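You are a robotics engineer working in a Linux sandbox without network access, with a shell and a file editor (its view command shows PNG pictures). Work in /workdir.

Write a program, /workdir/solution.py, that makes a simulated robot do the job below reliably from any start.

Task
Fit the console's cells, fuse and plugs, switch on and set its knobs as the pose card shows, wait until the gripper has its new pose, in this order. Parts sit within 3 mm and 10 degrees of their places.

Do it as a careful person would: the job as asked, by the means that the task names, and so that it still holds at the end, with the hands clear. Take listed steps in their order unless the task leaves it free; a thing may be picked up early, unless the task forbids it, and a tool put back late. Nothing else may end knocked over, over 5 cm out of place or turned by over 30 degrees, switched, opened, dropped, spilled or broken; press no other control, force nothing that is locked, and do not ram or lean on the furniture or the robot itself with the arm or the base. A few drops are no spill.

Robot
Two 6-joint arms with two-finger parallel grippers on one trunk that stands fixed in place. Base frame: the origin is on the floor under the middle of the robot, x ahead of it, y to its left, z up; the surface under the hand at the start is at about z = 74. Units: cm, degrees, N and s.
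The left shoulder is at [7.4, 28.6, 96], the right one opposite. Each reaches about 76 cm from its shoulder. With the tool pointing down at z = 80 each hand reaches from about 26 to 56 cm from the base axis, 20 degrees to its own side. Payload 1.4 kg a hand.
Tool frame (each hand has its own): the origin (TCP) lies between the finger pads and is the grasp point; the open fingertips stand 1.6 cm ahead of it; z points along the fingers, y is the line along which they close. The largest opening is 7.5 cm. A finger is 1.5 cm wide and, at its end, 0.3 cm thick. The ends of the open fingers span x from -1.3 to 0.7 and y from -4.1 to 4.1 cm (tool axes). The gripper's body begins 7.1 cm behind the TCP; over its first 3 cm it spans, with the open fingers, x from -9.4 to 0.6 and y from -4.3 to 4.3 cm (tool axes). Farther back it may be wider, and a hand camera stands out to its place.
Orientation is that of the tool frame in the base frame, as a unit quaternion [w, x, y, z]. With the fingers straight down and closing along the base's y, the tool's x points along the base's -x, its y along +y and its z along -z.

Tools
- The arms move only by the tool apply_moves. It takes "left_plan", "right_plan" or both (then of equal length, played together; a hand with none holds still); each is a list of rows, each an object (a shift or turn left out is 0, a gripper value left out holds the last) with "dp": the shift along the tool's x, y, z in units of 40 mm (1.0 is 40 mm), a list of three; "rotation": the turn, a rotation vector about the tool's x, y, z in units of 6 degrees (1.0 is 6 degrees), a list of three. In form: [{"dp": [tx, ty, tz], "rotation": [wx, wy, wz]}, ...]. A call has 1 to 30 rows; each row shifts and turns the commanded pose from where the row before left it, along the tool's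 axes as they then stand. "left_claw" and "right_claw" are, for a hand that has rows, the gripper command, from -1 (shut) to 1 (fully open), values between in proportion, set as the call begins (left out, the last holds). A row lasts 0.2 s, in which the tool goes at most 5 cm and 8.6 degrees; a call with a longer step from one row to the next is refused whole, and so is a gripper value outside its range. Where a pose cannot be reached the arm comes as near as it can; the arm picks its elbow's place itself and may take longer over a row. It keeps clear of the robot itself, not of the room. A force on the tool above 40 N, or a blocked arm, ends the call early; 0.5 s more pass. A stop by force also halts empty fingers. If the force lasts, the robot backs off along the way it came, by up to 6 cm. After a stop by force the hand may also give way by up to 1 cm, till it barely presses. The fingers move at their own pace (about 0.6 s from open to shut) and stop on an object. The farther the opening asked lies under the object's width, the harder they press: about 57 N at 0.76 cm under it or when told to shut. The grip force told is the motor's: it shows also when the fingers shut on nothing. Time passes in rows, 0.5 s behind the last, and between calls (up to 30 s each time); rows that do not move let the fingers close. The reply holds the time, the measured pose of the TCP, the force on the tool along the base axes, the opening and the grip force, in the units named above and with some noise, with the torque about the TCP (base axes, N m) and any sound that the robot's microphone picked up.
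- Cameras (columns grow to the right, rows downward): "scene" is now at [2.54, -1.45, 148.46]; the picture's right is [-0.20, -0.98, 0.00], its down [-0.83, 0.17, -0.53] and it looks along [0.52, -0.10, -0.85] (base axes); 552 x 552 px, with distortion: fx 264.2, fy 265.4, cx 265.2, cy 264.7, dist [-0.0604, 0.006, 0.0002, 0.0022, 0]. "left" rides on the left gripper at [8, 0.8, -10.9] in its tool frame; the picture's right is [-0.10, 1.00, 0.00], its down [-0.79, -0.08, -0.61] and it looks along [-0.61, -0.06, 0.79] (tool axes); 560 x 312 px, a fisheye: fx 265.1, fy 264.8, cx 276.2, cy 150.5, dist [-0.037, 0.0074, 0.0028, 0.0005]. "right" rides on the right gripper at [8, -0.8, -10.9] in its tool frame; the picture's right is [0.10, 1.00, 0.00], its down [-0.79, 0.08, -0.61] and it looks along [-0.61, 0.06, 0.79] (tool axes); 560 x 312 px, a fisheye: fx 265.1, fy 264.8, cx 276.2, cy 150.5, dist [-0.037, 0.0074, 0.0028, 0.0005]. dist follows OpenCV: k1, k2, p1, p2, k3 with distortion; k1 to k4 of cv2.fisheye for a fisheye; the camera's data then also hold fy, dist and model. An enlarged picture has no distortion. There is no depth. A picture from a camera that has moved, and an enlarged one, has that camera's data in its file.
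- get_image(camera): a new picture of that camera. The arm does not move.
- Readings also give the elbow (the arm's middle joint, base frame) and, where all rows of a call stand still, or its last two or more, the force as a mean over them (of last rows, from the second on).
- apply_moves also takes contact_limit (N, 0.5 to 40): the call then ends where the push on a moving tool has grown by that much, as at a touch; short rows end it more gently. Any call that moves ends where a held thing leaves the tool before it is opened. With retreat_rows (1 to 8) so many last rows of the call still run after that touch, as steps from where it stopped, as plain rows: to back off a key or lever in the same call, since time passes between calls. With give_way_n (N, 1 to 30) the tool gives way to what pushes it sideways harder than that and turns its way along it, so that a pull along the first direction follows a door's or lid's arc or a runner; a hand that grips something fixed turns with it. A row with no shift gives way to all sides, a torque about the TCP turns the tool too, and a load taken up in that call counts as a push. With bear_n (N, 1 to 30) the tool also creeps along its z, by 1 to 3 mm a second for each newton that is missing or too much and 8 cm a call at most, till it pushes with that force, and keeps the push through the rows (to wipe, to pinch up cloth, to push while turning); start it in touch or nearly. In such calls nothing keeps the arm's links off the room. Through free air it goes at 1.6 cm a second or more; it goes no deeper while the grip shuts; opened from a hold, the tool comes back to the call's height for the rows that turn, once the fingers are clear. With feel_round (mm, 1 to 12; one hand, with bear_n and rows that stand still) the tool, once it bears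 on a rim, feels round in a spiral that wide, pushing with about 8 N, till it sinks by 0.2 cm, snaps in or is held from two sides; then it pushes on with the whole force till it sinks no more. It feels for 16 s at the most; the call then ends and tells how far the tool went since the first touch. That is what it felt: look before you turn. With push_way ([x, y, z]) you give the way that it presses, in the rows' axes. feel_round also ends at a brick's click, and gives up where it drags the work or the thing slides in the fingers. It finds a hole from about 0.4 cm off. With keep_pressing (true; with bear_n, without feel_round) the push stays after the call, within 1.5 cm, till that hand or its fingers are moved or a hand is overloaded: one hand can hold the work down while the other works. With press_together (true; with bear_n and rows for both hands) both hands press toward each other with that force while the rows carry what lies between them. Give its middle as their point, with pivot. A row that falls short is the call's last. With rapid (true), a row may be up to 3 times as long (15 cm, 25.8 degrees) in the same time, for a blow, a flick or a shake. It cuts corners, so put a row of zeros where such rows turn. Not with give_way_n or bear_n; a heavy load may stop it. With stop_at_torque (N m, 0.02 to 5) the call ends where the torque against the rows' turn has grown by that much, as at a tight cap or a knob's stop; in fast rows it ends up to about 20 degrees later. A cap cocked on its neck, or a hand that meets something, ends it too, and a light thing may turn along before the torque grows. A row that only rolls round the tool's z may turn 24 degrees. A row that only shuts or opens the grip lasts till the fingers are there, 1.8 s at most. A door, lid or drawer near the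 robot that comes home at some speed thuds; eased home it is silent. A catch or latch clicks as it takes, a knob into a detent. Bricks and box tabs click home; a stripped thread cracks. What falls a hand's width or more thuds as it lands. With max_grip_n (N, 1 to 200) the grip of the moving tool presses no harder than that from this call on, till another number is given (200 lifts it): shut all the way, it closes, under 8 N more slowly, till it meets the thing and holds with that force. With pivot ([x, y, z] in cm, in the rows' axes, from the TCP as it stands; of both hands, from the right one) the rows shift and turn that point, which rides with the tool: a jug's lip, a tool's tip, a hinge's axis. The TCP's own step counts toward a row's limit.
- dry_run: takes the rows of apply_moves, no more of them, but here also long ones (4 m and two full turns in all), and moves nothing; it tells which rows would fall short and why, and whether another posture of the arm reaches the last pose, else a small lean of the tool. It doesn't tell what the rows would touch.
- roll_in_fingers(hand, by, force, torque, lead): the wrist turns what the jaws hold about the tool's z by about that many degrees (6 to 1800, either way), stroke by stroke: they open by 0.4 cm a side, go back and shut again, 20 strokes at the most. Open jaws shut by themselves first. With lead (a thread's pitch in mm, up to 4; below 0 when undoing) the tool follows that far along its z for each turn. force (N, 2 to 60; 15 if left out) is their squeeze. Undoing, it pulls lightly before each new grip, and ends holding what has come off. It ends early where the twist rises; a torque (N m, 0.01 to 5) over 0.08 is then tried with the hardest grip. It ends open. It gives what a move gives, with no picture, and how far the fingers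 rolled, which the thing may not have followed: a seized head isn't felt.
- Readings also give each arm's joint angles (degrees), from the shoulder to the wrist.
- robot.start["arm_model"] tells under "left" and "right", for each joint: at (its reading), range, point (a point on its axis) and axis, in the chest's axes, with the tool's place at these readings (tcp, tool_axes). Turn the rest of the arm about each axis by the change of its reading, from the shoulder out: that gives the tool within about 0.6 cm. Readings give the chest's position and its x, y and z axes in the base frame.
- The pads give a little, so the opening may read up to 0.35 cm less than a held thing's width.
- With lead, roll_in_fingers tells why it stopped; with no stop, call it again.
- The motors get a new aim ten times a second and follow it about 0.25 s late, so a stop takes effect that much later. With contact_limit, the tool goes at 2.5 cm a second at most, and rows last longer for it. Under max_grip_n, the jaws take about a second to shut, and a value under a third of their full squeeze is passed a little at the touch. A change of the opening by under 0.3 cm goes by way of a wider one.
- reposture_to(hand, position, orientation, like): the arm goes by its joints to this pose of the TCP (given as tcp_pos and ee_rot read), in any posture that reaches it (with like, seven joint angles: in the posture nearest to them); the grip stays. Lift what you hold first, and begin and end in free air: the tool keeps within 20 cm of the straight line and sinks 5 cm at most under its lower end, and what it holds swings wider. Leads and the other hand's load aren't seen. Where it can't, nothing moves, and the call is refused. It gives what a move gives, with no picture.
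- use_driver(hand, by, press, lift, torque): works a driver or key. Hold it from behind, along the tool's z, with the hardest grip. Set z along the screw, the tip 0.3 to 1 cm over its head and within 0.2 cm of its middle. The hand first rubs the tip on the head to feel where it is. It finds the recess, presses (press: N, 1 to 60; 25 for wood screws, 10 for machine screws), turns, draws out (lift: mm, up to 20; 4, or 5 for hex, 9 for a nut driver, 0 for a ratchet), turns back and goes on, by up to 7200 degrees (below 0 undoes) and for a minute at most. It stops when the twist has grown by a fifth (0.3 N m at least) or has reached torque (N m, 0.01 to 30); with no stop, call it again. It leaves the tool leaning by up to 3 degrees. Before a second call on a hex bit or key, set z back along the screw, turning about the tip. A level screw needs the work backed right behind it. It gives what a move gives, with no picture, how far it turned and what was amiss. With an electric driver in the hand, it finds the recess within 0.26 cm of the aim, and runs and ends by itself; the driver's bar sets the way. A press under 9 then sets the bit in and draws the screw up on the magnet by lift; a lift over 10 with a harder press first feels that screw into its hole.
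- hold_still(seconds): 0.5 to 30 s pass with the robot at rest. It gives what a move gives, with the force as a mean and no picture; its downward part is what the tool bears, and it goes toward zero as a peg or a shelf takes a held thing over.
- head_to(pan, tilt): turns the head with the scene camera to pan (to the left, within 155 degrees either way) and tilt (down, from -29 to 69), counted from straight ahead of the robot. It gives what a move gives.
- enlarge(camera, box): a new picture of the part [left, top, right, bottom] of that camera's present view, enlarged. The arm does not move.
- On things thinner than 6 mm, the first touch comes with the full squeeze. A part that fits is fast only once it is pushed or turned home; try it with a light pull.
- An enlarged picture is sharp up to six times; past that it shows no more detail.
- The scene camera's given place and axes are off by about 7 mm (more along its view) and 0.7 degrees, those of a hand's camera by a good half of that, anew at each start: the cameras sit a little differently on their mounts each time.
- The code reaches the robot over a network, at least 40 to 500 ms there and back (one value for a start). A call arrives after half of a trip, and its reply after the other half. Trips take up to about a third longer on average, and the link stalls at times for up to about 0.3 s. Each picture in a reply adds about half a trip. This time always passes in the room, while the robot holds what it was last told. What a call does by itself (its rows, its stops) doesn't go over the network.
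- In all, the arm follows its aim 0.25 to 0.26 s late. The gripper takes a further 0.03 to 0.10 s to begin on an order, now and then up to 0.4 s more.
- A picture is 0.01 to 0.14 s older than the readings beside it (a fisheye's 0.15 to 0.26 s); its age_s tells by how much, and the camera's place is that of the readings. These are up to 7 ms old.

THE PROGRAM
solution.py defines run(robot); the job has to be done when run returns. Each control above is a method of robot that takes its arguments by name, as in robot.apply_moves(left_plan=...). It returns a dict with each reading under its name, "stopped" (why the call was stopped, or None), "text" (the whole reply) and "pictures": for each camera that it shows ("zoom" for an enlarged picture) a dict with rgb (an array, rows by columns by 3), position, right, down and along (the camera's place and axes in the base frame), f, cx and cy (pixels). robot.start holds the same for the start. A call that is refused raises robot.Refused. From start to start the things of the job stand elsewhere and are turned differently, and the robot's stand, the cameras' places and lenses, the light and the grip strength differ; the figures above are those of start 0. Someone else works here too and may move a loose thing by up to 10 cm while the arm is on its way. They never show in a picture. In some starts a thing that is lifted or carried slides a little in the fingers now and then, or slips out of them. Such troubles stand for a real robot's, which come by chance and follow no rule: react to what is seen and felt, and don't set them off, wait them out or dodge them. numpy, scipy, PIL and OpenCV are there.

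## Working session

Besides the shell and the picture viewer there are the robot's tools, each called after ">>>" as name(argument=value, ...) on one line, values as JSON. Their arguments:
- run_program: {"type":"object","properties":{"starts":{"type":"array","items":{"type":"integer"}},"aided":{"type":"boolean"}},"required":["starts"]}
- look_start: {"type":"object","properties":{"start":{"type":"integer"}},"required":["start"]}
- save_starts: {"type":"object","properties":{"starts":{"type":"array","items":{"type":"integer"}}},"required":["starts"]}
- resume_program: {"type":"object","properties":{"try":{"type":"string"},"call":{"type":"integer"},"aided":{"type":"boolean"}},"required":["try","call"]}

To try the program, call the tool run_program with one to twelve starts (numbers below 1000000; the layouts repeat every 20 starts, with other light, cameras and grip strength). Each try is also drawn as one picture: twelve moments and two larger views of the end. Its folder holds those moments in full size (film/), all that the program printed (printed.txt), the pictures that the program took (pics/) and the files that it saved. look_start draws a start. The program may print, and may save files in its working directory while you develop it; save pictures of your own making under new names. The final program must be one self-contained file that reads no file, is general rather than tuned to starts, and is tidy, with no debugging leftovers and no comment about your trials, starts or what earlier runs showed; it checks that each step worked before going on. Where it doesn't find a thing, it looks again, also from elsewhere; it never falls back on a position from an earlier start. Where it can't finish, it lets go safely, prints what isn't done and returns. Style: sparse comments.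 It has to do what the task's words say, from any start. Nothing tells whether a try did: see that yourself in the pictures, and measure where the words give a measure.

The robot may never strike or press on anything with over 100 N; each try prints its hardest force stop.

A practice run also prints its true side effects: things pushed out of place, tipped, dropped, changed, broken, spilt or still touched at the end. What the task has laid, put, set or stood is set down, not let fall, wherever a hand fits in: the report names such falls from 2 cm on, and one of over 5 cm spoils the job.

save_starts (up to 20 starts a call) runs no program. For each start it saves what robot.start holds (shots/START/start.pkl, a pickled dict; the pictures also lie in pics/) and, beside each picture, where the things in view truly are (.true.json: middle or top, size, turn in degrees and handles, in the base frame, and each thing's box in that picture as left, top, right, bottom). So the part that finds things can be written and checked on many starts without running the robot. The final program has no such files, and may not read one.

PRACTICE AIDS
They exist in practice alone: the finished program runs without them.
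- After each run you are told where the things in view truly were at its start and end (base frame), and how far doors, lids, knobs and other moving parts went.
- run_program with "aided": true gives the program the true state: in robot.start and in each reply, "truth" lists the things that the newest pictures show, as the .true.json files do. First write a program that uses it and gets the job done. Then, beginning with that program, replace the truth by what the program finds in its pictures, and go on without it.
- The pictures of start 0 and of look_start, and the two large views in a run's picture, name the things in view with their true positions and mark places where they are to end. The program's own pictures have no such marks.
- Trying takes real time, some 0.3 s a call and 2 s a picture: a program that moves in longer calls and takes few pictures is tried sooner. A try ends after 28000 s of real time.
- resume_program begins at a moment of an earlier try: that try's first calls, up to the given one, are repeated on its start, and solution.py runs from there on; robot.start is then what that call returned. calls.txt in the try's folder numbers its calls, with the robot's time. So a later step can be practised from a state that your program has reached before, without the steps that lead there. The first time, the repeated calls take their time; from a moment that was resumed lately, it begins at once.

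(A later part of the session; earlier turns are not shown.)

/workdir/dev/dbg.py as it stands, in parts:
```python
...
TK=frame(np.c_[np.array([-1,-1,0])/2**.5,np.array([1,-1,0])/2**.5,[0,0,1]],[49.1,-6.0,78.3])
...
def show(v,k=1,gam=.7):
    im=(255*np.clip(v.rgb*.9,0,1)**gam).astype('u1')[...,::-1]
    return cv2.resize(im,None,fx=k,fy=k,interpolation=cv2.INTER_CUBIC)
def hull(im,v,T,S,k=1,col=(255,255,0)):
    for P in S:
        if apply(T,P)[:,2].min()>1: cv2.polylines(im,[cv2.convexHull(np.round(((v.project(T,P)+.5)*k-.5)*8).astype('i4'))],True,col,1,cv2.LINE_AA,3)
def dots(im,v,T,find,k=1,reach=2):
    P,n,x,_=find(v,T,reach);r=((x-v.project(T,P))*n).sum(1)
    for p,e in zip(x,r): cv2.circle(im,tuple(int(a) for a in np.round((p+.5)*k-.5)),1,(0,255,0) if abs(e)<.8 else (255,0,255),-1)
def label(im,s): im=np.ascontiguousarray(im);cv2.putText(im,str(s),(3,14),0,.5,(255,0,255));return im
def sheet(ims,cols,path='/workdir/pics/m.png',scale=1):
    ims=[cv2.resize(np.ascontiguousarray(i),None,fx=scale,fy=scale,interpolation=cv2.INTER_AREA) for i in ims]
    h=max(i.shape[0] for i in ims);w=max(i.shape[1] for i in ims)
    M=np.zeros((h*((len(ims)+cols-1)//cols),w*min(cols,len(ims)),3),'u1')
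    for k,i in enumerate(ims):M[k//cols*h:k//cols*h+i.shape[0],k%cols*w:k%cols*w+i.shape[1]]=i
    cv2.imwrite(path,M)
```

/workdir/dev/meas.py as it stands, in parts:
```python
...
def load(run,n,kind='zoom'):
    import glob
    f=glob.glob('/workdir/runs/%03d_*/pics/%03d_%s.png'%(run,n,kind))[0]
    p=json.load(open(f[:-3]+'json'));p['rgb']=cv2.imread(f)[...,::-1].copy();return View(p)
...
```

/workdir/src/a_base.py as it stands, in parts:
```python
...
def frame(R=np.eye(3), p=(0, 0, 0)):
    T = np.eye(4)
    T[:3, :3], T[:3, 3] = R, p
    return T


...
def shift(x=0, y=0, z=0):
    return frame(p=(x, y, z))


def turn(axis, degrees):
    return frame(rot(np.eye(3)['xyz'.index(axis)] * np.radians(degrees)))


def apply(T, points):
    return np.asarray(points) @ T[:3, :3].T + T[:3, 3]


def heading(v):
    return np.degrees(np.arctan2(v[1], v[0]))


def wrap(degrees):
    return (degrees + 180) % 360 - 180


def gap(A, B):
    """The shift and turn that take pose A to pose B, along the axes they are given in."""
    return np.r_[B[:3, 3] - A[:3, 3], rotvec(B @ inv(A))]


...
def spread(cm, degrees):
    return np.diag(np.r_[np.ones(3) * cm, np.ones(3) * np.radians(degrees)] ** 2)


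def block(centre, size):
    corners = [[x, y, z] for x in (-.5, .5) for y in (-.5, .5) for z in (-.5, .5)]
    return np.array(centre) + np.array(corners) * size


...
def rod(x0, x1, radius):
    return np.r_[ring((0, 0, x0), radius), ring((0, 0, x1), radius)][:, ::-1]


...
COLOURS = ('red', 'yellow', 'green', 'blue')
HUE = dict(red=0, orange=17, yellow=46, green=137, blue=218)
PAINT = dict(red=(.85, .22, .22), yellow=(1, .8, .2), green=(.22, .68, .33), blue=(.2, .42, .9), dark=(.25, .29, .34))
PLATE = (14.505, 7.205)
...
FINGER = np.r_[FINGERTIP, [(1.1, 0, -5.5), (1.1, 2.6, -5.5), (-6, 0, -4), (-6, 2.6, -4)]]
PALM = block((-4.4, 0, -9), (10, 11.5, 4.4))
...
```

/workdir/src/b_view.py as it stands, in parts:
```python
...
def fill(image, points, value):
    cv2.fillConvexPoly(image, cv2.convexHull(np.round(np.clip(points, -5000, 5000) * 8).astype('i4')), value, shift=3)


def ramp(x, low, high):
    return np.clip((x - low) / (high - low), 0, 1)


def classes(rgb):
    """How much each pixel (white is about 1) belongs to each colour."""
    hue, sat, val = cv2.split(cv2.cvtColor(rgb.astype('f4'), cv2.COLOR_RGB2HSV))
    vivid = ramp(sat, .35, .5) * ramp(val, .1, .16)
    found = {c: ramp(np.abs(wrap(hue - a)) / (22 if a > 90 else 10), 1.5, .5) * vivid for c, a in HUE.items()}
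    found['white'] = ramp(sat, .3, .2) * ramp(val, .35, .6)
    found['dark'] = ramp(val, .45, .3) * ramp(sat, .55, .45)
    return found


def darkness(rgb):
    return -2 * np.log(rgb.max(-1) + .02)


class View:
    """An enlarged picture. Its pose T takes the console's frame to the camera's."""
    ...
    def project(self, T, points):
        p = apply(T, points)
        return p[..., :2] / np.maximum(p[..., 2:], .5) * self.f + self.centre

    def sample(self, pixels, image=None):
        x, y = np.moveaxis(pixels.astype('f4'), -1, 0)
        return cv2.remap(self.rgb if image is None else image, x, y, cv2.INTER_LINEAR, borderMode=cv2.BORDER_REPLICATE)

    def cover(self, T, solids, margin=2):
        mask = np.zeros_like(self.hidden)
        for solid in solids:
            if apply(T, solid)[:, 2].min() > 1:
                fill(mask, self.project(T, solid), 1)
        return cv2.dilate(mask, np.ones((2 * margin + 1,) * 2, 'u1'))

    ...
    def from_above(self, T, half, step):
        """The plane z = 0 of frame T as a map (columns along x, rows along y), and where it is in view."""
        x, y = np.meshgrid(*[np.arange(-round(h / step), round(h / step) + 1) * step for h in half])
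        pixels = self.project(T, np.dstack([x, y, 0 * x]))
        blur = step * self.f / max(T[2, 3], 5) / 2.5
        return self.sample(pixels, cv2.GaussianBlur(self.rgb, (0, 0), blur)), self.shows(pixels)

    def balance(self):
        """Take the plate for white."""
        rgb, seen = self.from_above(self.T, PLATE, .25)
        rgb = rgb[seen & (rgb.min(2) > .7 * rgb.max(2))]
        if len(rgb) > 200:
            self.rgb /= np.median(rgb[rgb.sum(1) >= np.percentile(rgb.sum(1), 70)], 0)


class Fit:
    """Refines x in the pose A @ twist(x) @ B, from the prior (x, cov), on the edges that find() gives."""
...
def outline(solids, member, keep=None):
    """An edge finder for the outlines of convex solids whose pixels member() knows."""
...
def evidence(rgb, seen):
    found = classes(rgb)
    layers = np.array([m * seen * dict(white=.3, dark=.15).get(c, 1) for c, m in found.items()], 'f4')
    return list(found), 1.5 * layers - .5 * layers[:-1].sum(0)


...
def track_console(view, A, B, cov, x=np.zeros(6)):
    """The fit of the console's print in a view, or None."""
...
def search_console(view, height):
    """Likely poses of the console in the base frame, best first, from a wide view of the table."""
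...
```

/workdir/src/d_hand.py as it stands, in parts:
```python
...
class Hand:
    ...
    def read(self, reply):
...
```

```bash
cd /workdir; cat > src/c_parts.py <<'E'
# ---------------------------------------------------------------- loose parts

def tint(colour):
    """How much pixels are of one vivid colour."""
    def member(rgb):
        hue, sat, val = cv2.split(cv2.cvtColor(rgb.astype('f4'), cv2.COLOR_RGB2HSV))
        off = np.abs(wrap(hue - HUE[colour])) / (22 if HUE[colour] > 90 else 11)
        return ramp(off, 2, 1) * ramp(sat, .25, .55) * ramp(val, .08, .16)
    return member


def rounded(centre, size, r):
    return np.concatenate([block(centre, np.array(size) - 2 * r * np.array(cut))
                           for cut in ((0, 1, 1), (1, 0, 1), (1, 1, 0), (.42, .42, .42))])


class Part:
    """A loose part: T is its pose, cov how unsure that is (along its own axes), seat its pose when fitted."""

    def __init__(self, name, colour, T):
        self.name, self.colour, self.T, self.seat = name, colour, T, None
        self.member = tint(colour)

    def fit(self, view, T, cov, reach=.5):
        """Its outline in a view, near the pose T in the camera's frame."""
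        first = max(4, int(reach * view.f / T[2, 3]))
        return Fit(view, outline([self.shape], self.member, self.crisp), T, np.eye(4), cov, (first, first // 2, 3, 2))

    def crisp(self, points):
        return np.ones(len(points), bool)


class Cell(Part):
    """Origin in its middle, x toward its orange end."""
    shape = rod(-2.48, 2.42, .7)
    solids = [shape]
    thickness, rest = 1.4, -2.3

    def __init__(self, T):
        super().__init__('cell', 'orange', T)
        orange = self.member
        self.member = lambda rgb: np.maximum(orange(rgb), ramp(darkness(rgb), 1.6, 2.8))


class Plug(Part):
    """Origin at the tip of its nose, z up its body, y toward its lead."""
    shape = rounded((0, 0, 1.8), (1.6, 1.2, 2), .1)
    solids = [shape, block((0, 0, .4), (1.2, .7, .8)), block((0, 1.1, 2), (.6, 1, .6))]
    thickness, rest = 1.2, -3.3

    def __init__(self, colour, T):
        super().__init__(colour + ' plug', colour, T)


class Fuse(Part):
    """Origin at the tips of its blades, x along it."""
    shape = rounded((0, 0, 1.225), (1.85, .45, 1.25), .05)
    solids = [shape, block((0, 0, .3), (1.4, .1, .6))]
    thickness, rest = 1.85, -3.35

    def __init__(self, T):
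        super().__init__('fuse', 'orange', T)


class TableMap:
    """The table round the console from above, at one height."""
    STEP, HALF = .2, (36, 24)

    def __init__(self, view, z):
        rgb, seen = view.from_above(view.T @ shift(z=z), self.HALF, self.STEP)
        self.z, self.layers = z, {c: m * seen for c, m in classes(rgb).items()}

    def place(self, pixel, angle=0):
        return shift(*(np.array(pixel) * self.STEP - self.HALF), self.z) @ turn('z', angle)

    def blobs(self, colour, least, most):
        """The middles of patches of a colour whose area lies between least and most (cm2)."""
        mask = cv2.morphologyEx((self.layers[colour] > .5).astype('u1'), cv2.MORPH_OPEN, np.ones((3, 3), 'u1'))
        _, _, stats, middles = cv2.connectedComponentsWithStats(mask)
        return [self.place(m) for m, area in zip(middles[1:], stats[1:, 4] * self.STEP ** 2) if least < area < most]

    def cells(self):
        """Poses at which an orange end and a dark body lie in a row, best first."""
        size, best, angles = 41, 0, 0
        for angle in range(0, 360, 10):
            def patch(x0, x1, width):
                image = np.zeros((size, size), 'f4')
                fill(image, apply(turn('z', angle), block(((x0 + x1) / 2, 0, 0), (x1 - x0, width, 0)))[:, :2] / self.STEP + size // 2, 1)
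                return image

            def share(layer, kernel):
                return cv2.filter2D(layer.astype('f4'), -1, kernel / kernel.sum())

            orange, dark = self.layers['orange'], self.layers['dark']
            around = share(np.maximum(orange, dark), patch(-3.3, 3.3, 2.8) - patch(-2.8, 2.8, 1.8))
            score = np.minimum(share(orange, patch(1, 2.3, 1)), share(dark, patch(-2.3, .6, 1)) + .2) - around / 2
            angles, best = np.where(score > best, angle, angles), np.maximum(score, best)
        found = []
        while best.max() > .4:
            pixel = cv2.minMaxLoc(best)[3]
            found.append(self.place(pixel, angles[pixel[::-1]]))
            cv2.circle(best, pixel, 10, 0, -1)
        return found


def on_console(T, margin=1):
    return (np.abs(T[:2, 3]) < np.add(PLATE, margin)).all()


LYING = np.diag([.4, .4, .05, .002, .01, .2]) ** 2


def find_parts(view):
    """The loose parts that a view of the table shows beside the console, each with how well its outline fits."""
    guesses = [Cell(T) for T in TableMap(view, Cell.rest).cells()]
    table = TableMap(view, Plug.rest + 1.8)
    guesses += [Plug(c, T @ shift(z=-1.8)) for c in COLOURS for T in table.blobs(c, 1.5, 6)]
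    guesses += [Fuse(T @ shift(z=-1.2)) for T in TableMap(view, Fuse.rest + 1.2).blobs('orange', .8, 3.5)]
    found = []
    for part in guesses:
        if on_console(part.T) or any(isinstance(p, Cell) and norm(gap(p.T, part.T)[:2]) < 2.6 for p, _ in found):
            continue
        turns = (0,) if isinstance(part, Cell) else (0, -45, 45, 90)
        fit = max((part.fit(view, view.T @ part.T @ turn('z', a), LYING) for a in turns), key=lambda f: f.share)
        part.T = inv(view.T) @ fit.T
        if fit.share > .5:
            found.append((part, fit.share))
    return found


E
cat > dev/t.py <<'E'
from dbg import *
ims=[]
D=pickle.load(open('/workdir/runs/006_start0/log.pkl','rb'))
pics=[pickle.load(open('/workdir/runs/%s/log.pkl'%r,'rb'))[0][1] for r in('011_start4','012_start5')]+[D['log'][i]['pic'] for i in(0,)]
for p in pics:
    v=View(p);T=search_console(v,78)[0];f=track_console(v,inv(v.told)@T,np.eye(4),spread(2,3))
    print(v.f,f and (f.hits,f.share));v.T=f.T;v.balance();print(gap(TK,v.told@f.T))
    t=time.time();F=find_parts(v);print(time.time()-t);im=show(v,2)
    for part,s in F:
        print(part.name,part.T[:3,3],round(heading(part.T[:,0]),1),round(s,2));hull(im,v,v.T@part.T,[part.shape],2)
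    ims.append(im)
sheet(ims[1:],2,scale=.75)
E
cd dev; python3 t.py
```

```text
488.9 NoneTraceback (most recent call last):
  File "/workdir/dev/t.py", line 7, in <module>
    print(v.f,f and (f.hits,f.share));v.T=f.T;v.balance();print(gap(TK,v.told@f.T))
                                          ^^^
AttributeError: 'NoneType' object has no attribute 'T'
```

View /workdir/pics/m.png

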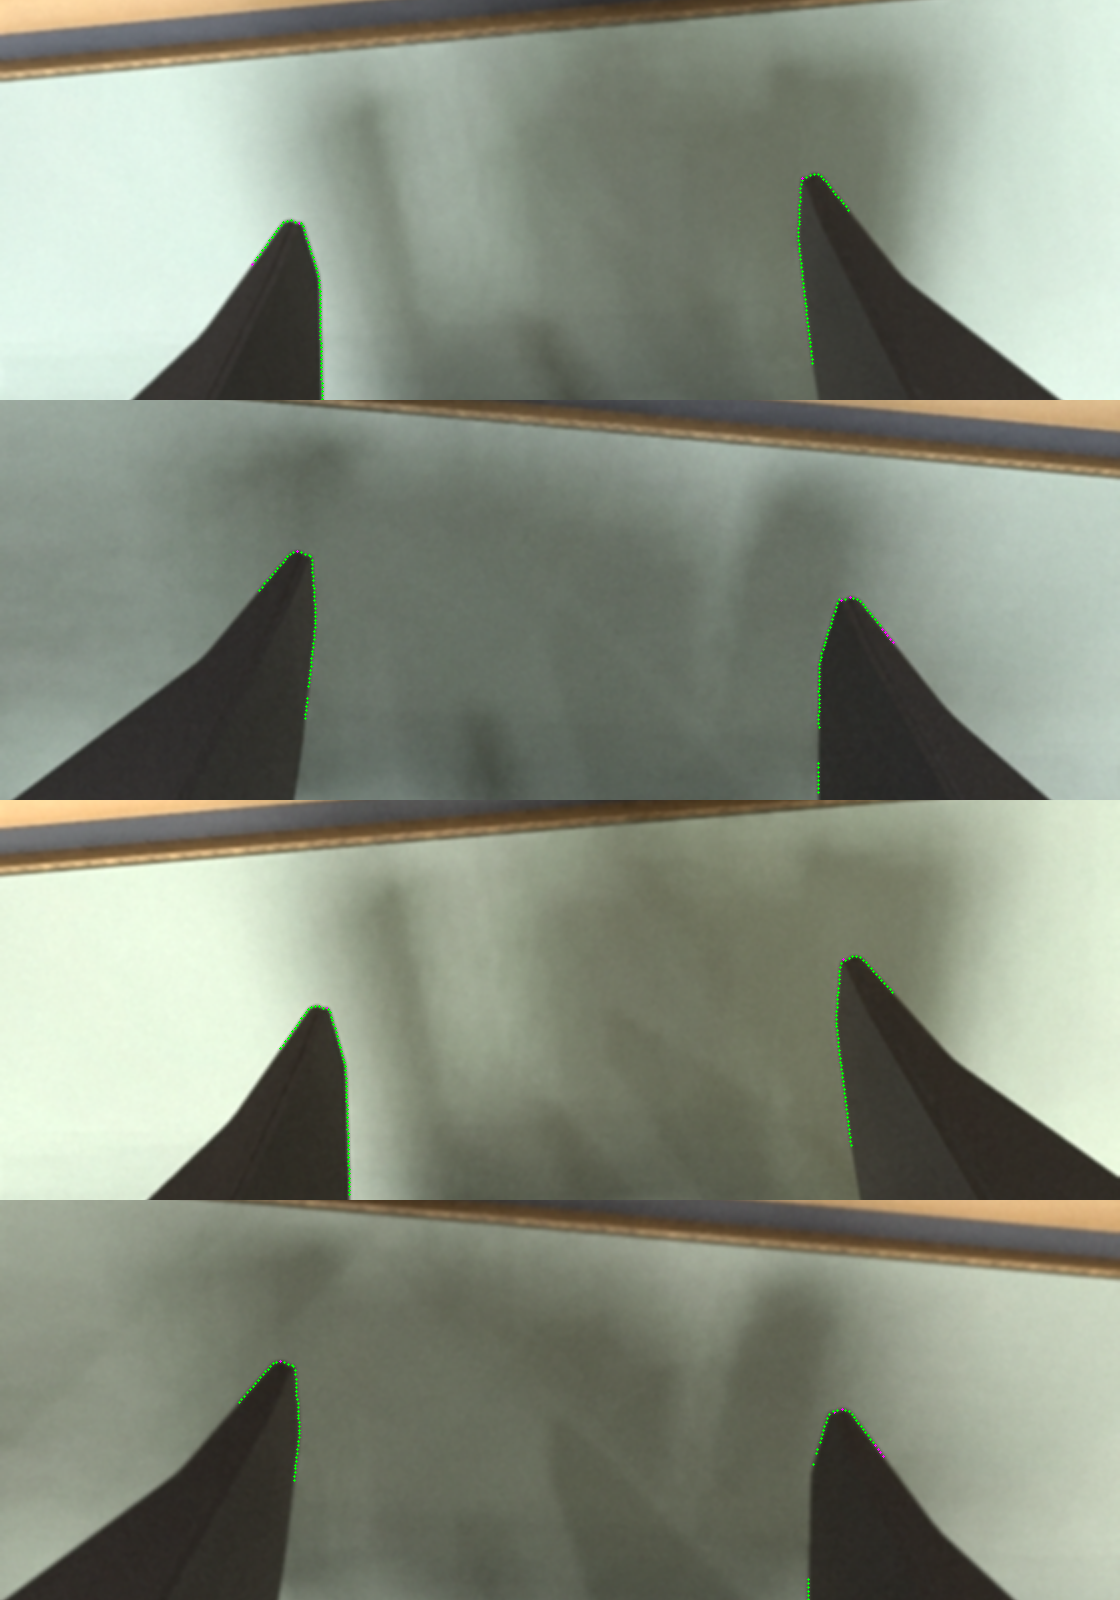

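```bash
cd /workdir/dev; sed -i 's/^for p in pics:/for p in pics[2:]:/; s/sheet(ims\[1:\],2,scale=.75)/sheet(ims,2)/' t.py; python3 t.py
```

```text
1032.2 (317, 1.0)
[ 0.21  0.94  0.78  0.   -0.    0.  ]
1.0918970108032227
cell [21.49 -5.93 -2.3 ] -0.5 0.52
cell [21.49  3.07 -2.3 ] -179.9 0.6
cell [21.47 -1.43 -2.3 ] 0.1 0.67
cell [21.5   7.53 -2.3 ] -1.8 0.65
cell [-19.52  14.17  -2.31] 88.6 0.51
red plug [ 5.19 10.82 -3.31] -0.2 1.0
yellow plug [13.6  10.81 -3.3 ] 0.5 0.88
green plug [ 0.99 10.82 -3.31] -0.1 0.88
blue plug [ 9.39 10.81 -3.31] -0.1 0.95
```

View /workdir/pics/m.png

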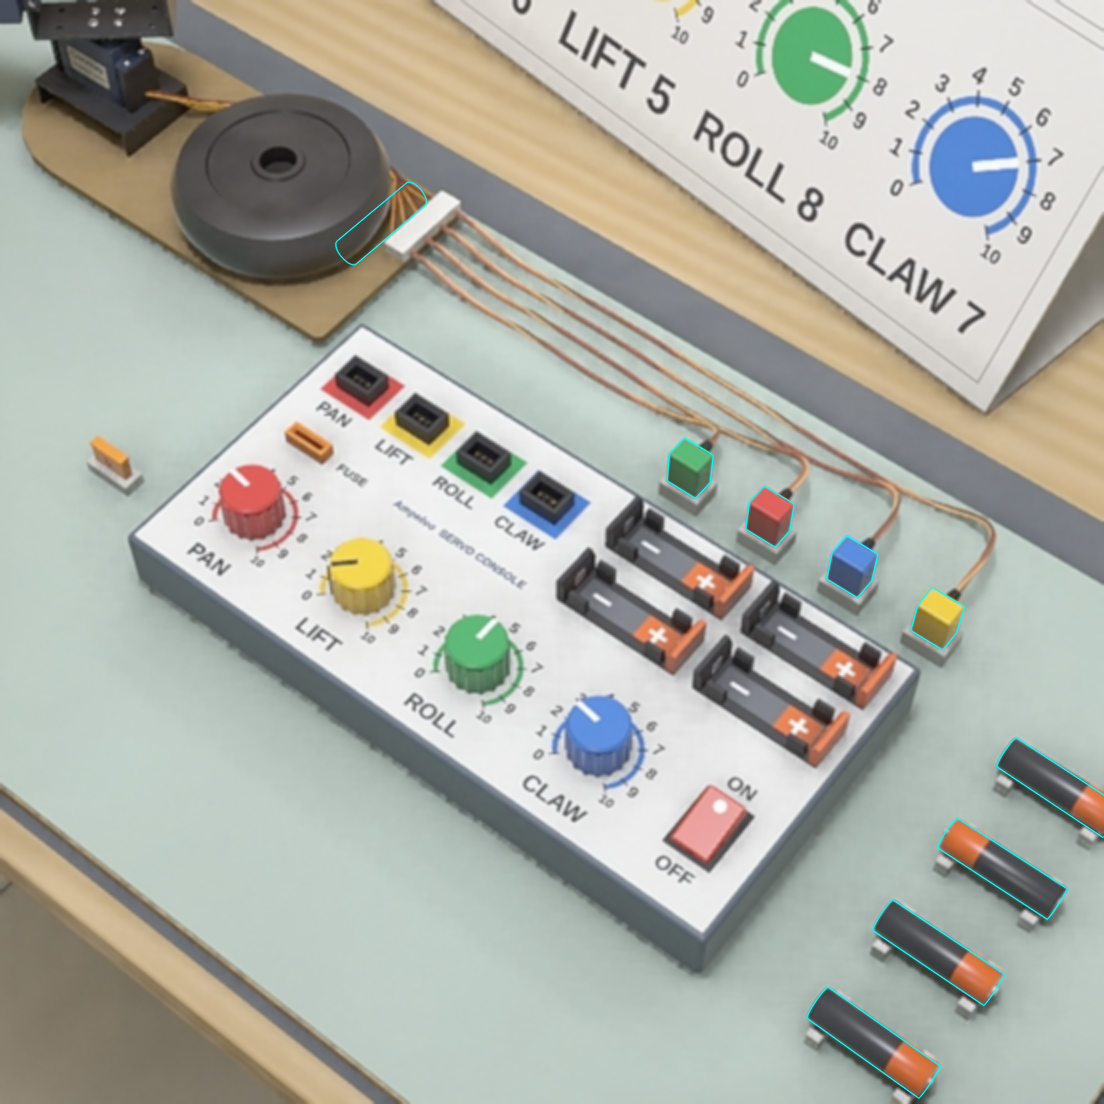

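```bash
cd /workdir; python3 - <<'E'
s=open('src/a_base.py').read()
s=s.replace("HUE = dict(red=0, orange=17,","HUE = dict(red=0, orange=17, amber=27,")
open('src/a_base.py','w').write(s)
s=open('src/b_view.py').read()
s=s.replace("rgb.max(-1) + .02","rgb.min(-1) + .04")
s=s.replace("found = {c: ramp(np.abs(wrap(hue - a)) / (22 if a > 90 else 10), 1.5, .5) * vivid for c, a in HUE.items()}","found = {c: ramp(np.abs(wrap(hue - a)) / (22 if a > 90 else 10), 1.5, .5) * vivid for c, a in HUE.items()}")
s=s.replace("""    found = classes(rgb)
    layers =""","""    found = classes(rgb)
    del found['amber']
    layers =""")
open('src/b_view.py','w').write(s)
s=open('src/c_parts.py').read()
s=s.replace("""        orange = self.member
        self.member = lambda rgb: np.maximum(orange(rgb), ramp(darkness(rgb), 1.6, 2.8))
""","        self.member = darkness\n").replace("'fuse', 'orange'","'fuse', 'amber'").replace("blobs('orange'","blobs('amber'")
open('src/c_parts.py','w').write(s)
E
cat > dev/t.py <<'E'
from dbg import *
ims=[]
D=pickle.load(open('/workdir/runs/006_start0/log.pkl','rb'));Ts=pickle.load(open('/workdir/dev/Ts1.pkl','rb'))
P=[Cell(shift(21.5,y,-2.3)@turn('z',a)) for y,a in((7.6,0),(3.1,180),(-1.4,0),(-5.9,0))]+[Plug(c,shift(x,10.8,-3.3)) for c,x in(('green',1),('red',5.2),('blue',9.4),('yellow',13.6))]+[Fuse(shift(-19.5,-4,-3.35))]
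for i in (0,12,25,27,29,31,37,39,50,52,48):
    v=View(D['log'][i]['pic']);v.T=Ts[i]
    if i==37:
        w=View(D['log'][36]['pic']);f=track_console(w,inv(w.told)@TK,np.eye(4),spread(2,3));v.T=inv(v.told)@w.told@f.T
    v.balance()
    for p in P:
        c=v.project(v.T@p.T,p.shape.mean(0))
        if not((c>40).all() and (c<520).all()) or (i in(0,12) and 'plug' in p.name): continue
        f=p.fit(v,v.T@p.T,LYING*np.diag([1,1,25,1,1,1]));T=inv(v.T)@f.T
        col=v.sample(c[None,None]);hsv=cv2.cvtColor(col,cv2.COLOR_RGB2HSV)[0,0]
        print(i,p.name,T[:3,3],round(heading(T[:,0]),1),f.hits,round(f.share,2),np.sqrt(np.diag(f.cov))[:3],hsv)
        k=280/(np.ptp(v.project(f.T,p.shape),axis=0).max()+20);im=show(v,k);dots(im,v,f.T,outline([p.shape],p.member),k);hull(im,v,f.T,p.solids[1:],k)
        im=cv2.copyMakeBorder(im,150,150,150,150,0);c=(v.project(f.T,p.shape.mean(0))*k).astype(int);ims.append(label(im[c[1]:c[1]+300,c[0]:c[0]+300],i))
sheet(ims,5)
E
cd dev; python3 t.py
```

```text
0 cell [21.47  3.11 -2.39] 180.0 61 0.73 [0.03 0.12 0.22] [224.69   0.08   0.37]
0 cell [21.47 -1.41 -2.34] 0.2 63 0.74 [0.03 0.1  0.22] [224.69   0.08   0.37]
0 fuse [-19.5   -3.99  -3.3 ] 0.8 31 1.0 [0.15 0.1  0.22] [28.51  0.71  0.75]
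12 cell [21.34  7.52 -2.3 ] 0.1 61 0.59 [0.08 0.09 0.14] [223.81   0.06   0.25]
12 cell [21.21  2.88 -1.97] -179.1 73 0.61 [0.03 0.03 0.07] [215.83   0.12   0.19]
12 cell [21.96 -1.33 -2.7 ] 0.2 84 0.91 [0.05 0.02 0.11] [222.25   0.08   0.44]
25 red plug [ 5.13 10.83 -3.58] 0.4 60 0.56 [0.02 0.02 0.05] [1.55 0.7  1.06]
25 blue plug [ 9.4  10.78 -3.47] -0.0 77 0.64 [0.01 0.03 0.07] [219.59   0.69   0.97]
27 red plug [ 5.17 10.8  -3.35] 0.1 101 0.84 [0.03 0.   0.05] [3.46 0.75 1.02]
27 blue plug [ 9.19 10.76 -3.76] 0.0 77 0.64 [0.05 0.01 0.08] [220.24   0.66   1.13]
29 red plug [ 5.1  10.85 -3.47] 0.4 91 0.76 [0.02 0.01 0.03] [3.23 0.74 0.65]
29 blue plug [ 9.32 10.84 -3.46] 1.1 61 0.51 [0.03 0.03 0.06] [220.38   0.68   0.72]
31 blue plug [ 9.34 10.78 -3.41] -0.4 59 0.49 [0.04 0.02 0.07] [219.6    0.68   0.88]
31 yellow plug [13.6  10.81 -3.3 ] -0.2 105 0.88 [0.01 0.01 0.03] [44.02  0.87  1.09]Traceback (most recent call last):
  File "/workdir/dev/t.py", line 8, in <module>
    w=View(D['log'][36]['pic']);f=track_console(w,inv(w.told)@TK,np.eye(4),spread(2,3));v.T=inv(v.told)@w.told@f.T
                                                                                                               ^^^
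AttributeError: 'NoneType' object has no attribute 'T'
```

View /workdir/pics/m.png

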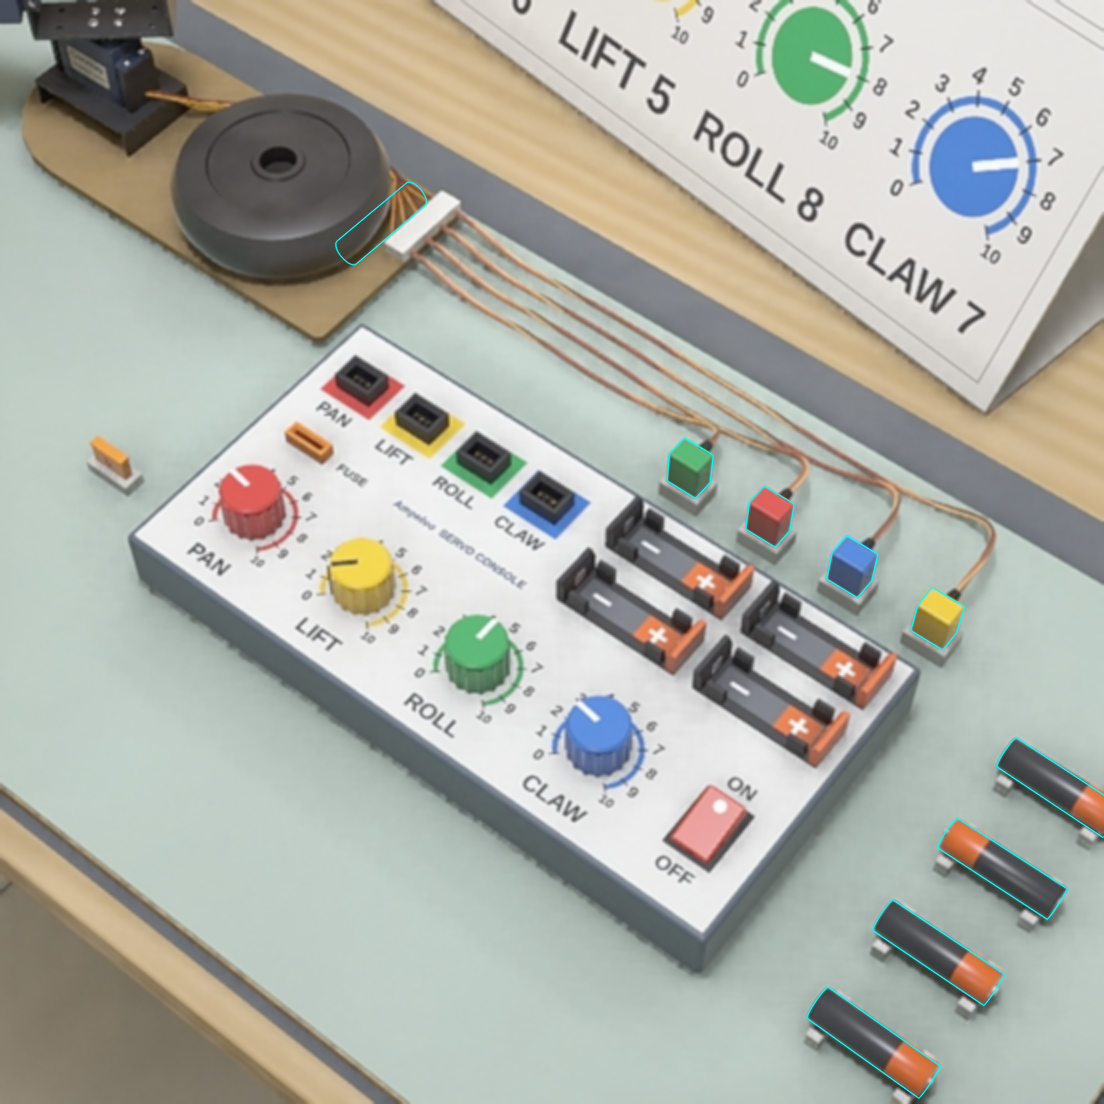

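```bash
cd /workdir/dev; python3 - <<'E'
s=open('t.py').read()
s=s.replace("f=track_console(w,inv(w.told)@TK,np.eye(4),spread(2,3))","e=D['log'][36];q=e['right']['right_ee_rot'];Tr=frame(Rotation.from_quat([*q[1:],q[0]]).as_matrix(),e['right']['right_tcp_pos']);A=inv(w.told)@Tr;w.hidden=w.cover(A,[(FINGER+[0,3.75,0])*[1,s,1] for s in(1,-1)]+[PALM],8);f=track_console(w,A,inv(Tr)@TK,spread(.7,2.5))")
open('t.py','w').write(s)
E
python3 t.py | tail -n +14
```

```text
31 yellow plug [13.6  10.81 -3.3 ] -0.2 105 0.88 [0.01 0.01 0.03] [44.02  0.87  1.09]
37 cell [21.24 -1.46 -2.93] -0.0 108 0.9 [0.01 0.   0.02] [265.36   0.03   0.28]
39 cell [21.42 -1.33 -2.53] -0.5 109 0.91 [0.01 0.01 0.02] [237.73   0.05   0.68]
50 fuse [-19.14  -4.5   -2.76] -1.3 104 0.87 [0.02 0.02 0.03] [26.8   0.82  0.68]
52 fuse [-19.55  -4.66  -2.68] 0.9 98 0.82 [0.01 0.02 0.02] [26.48  0.77  0.64]
```

View /workdir/pics/m.png

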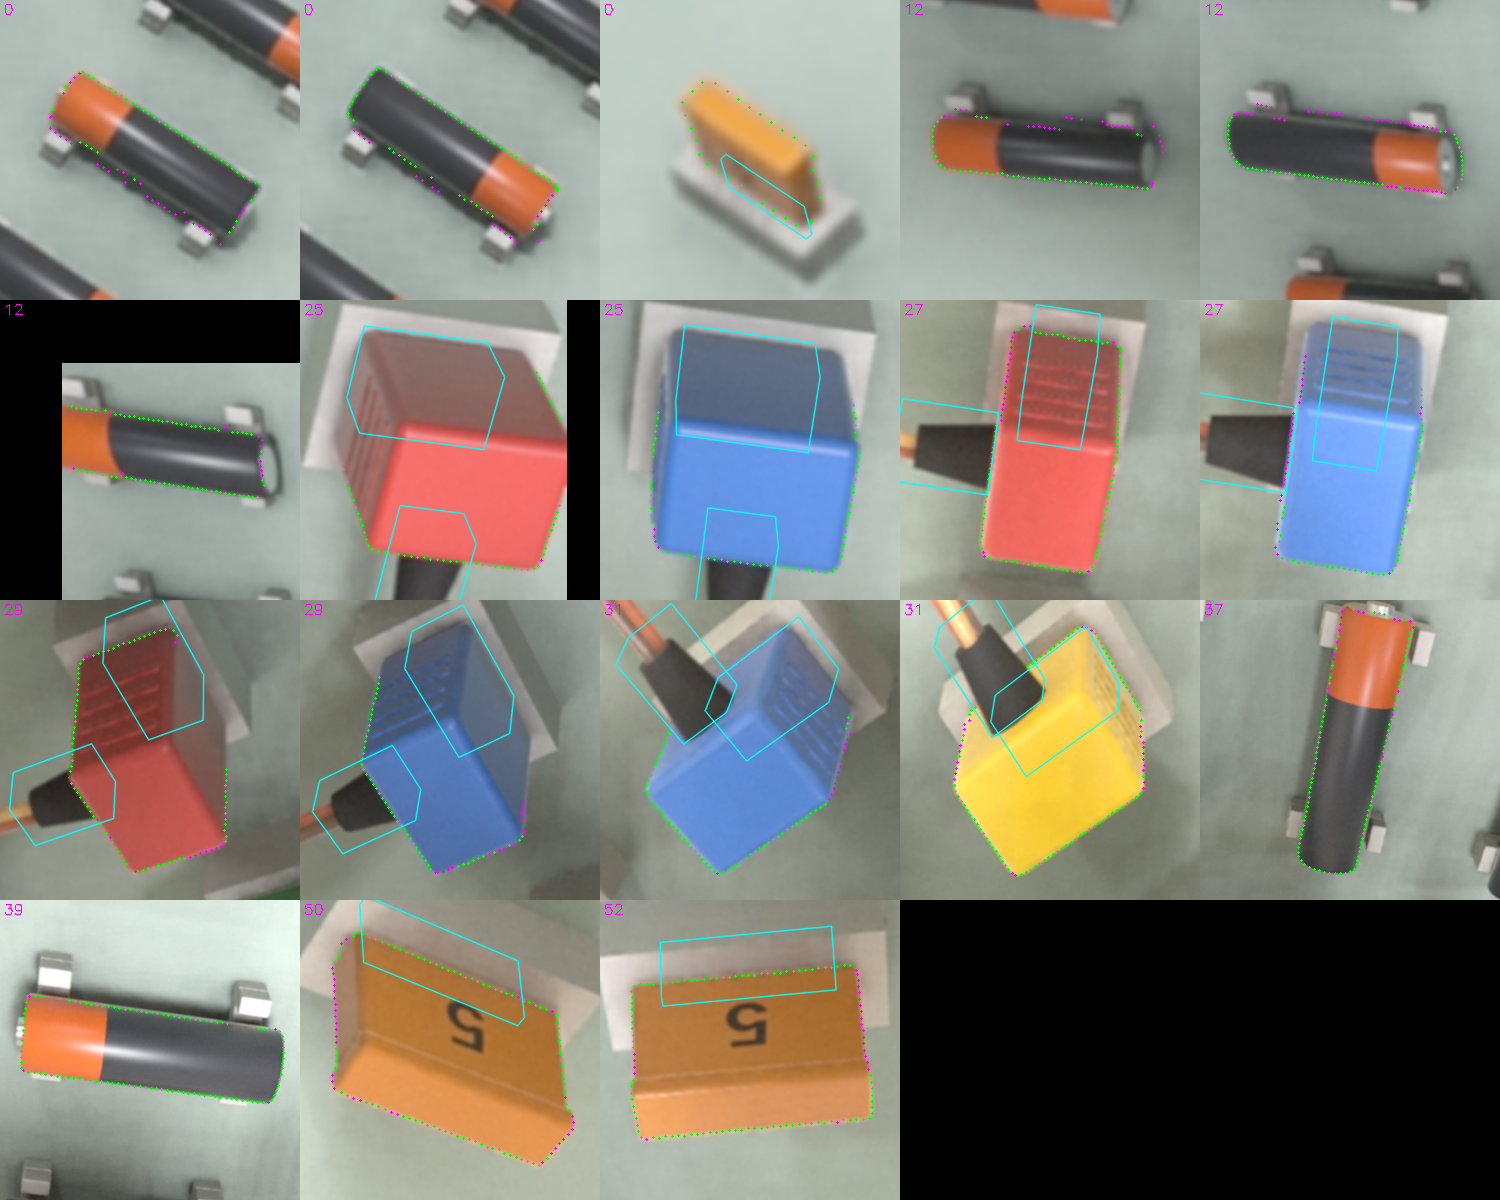

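```bash
cd /workdir; python3 - <<'E'
s=open('src/c_parts.py').read()
a=s.index("def tint");b=s.index("def rounded")
s=s[:a]+'''def tint(colour):
    """A measure of how much pixels are of one colour, however pale."""
    way = np.cos(np.radians(HUE[colour] - np.array([0, 120, 240]))) / 1.5 ** .5

    def member(rgb):
        grey = rgb.mean(-1, keepdims=True)
        chroma = (rgb - grey) / (grey + .05)
        along = chroma @ way
        return ramp(along - 1.5 * norm(chroma - along[..., None] * way, axis=-1), .03, .3)
    return member


'''+s[b:]
open('src/c_parts.py','w').write(s)
E
cat > dev/t.py <<'E'
from dbg import *
from scipy.optimize import least_squares
D=pickle.load(open('/workdir/runs/006_start0/log.pkl','rb'));Ts=pickle.load(open('/workdir/dev/Ts1.pkl','rb'))
def view(i):
    v=View(D['log'][i]['pic']);v.T=Ts[i]
    if i==37:
        w=View(D['log'][36]['pic']);e=D['log'][36];q=e['right']['right_ee_rot'];Tr=frame(Rotation.from_quat([*q[1:],q[0]]).as_matrix(),e['right']['right_tcp_pos']);A=inv(w.told)@Tr;w.hidden=w.cover(A,[(FINGER+[0,3.75,0])*[1,s,1] for s in(1,-1)]+[PALM],8);f=track_console(w,A,inv(Tr)@TK,spread(.7,2.5));v.T=inv(v.told)@w.told@f.T
    v.balance();return v
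def bundle(items,shape,p,wp,jit=.02):
    p=np.array(p,float);p0=p.copy();X=np.zeros((len(items),3))
    for it in range(5):
        obs=[outline([shape(p)],m)(v,v.T@shift(*x)@T,[12,6,3,2,2][it])[2] for (v,T,m),x in zip(items,X)]
        def res(z):
            r=[];S=shape(z[:len(p)])
            for (v,T,m),x,o in zip(items,z[len(p):].reshape(-1,3),obs):
                H=cv2.convexHull(v.project(v.T@shift(*x)@T,S).astype('f4'));r+=[cv2.pointPolygonTest(H,(float(a),float(b)),True) for a,b in o]
            return np.r_[r,(z[:len(p)]-p0)/wp,z[len(p):]/jit*2]
        z=np.r_[p,X.ravel()];s=least_squares(lambda d:res(z+d-1),np.ones_like(z),diff_step=1e-3,loss='soft_l1',f_scale=.5);z=z+s.x-1;p=z[:len(p)];X=z[len(p):].reshape(-1,3)
    print(p.round(3).tolist(),np.median(np.abs(res(z))),[len(o) for o in obs],X.ravel())
VV={i:view(i) for i in(0,1,2,3,25,27,29,31,37,39,50,52,49,51,38,26,28)if i in Ts or i==37}
it=[(VV[i],shift(x,10.8,-3.3),tint(c)) for i,c,x in((25,'red',5.2),(25,'blue',9.4),(27,'red',5.2),(27,'blue',9.4),(29,'red',5.2),(29,'blue',9.4),(31,'blue',9.4),(31,'yellow',13.6),(0,'red',5.2),(0,'green',1))]
bundle(it,lambda p:rounded((p[0],p[1],(p[2]+p[3])/2),(p[4],p[5],p[3]-p[2]),p[6]),[0,0,.8,2.8,1.6,1.2,.1],1)
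it=[(VV[i],shift(-19.5,-4,-3.35),tint('amber')) for i in(0,50,52,49,51)]
bundle(it,lambda p:rounded((p[0],p[1],(p[2]+p[3])/2),(p[4],p[5],p[3]-p[2]),p[6]),[0,0,.6,1.85,1.95,.5,.05],1)
it=[(VV[i],shift(21.5,y,-2.3)@turn('z',a),darkness) for i,y,a in((37,-1.4,0),(39,-1.4,0),(0,-1.4,0),(0,3.1,180),(38,-1.4,0),(38,3.1,180),(38,-5.9,0))]
bundle(it,lambda p:rod(p[0],p[1],p[2])+[0,0,p[3]],[-2.48,2.42,.7,0],1,.04)
E
cd dev; python3 t.py
```

```text
[0.002, -0.004, 0.749, 2.784, 1.583, 1.189, 0.09] 0.40920146460484397 [89, 111, 120, 101, 97, 86, 101, 103, 42, 40] [ 0.05 -0.09 -0.    0.02 -0.09 -0.   -0.    0.    0.01  0.01 -0.   -0.   -0.01 -0.   -0.01  0.   -0.01 -0.   -0.01  0.01  0.   -0.    0.01  0.   -0.    0.01  0.    0.
  0.01  0.  ]
[-0.0, 0.024, 0.55, 1.893, 1.904, 0.463, 0.051] 0.1971021089702584 [32, 88, 98, 50, 58] [-0.    0.    0.    0.   -0.   -0.01  0.    0.    0.   -0.   -0.   -0.   -0.    0.    0.  ]
[-2.518, 2.326, 0.693, -0.131] 0.3896939531601045 [120, 113, 76, 79, 92, 83, 120] [-0.13 -0.04 -0.26 -0.   -0.    0.05  0.    0.    0.   -0.07 -0.    0.   -0.    0.    0.01 -0.08 -0.04 -0.01 -0.01  0.02 -0.  ]
```

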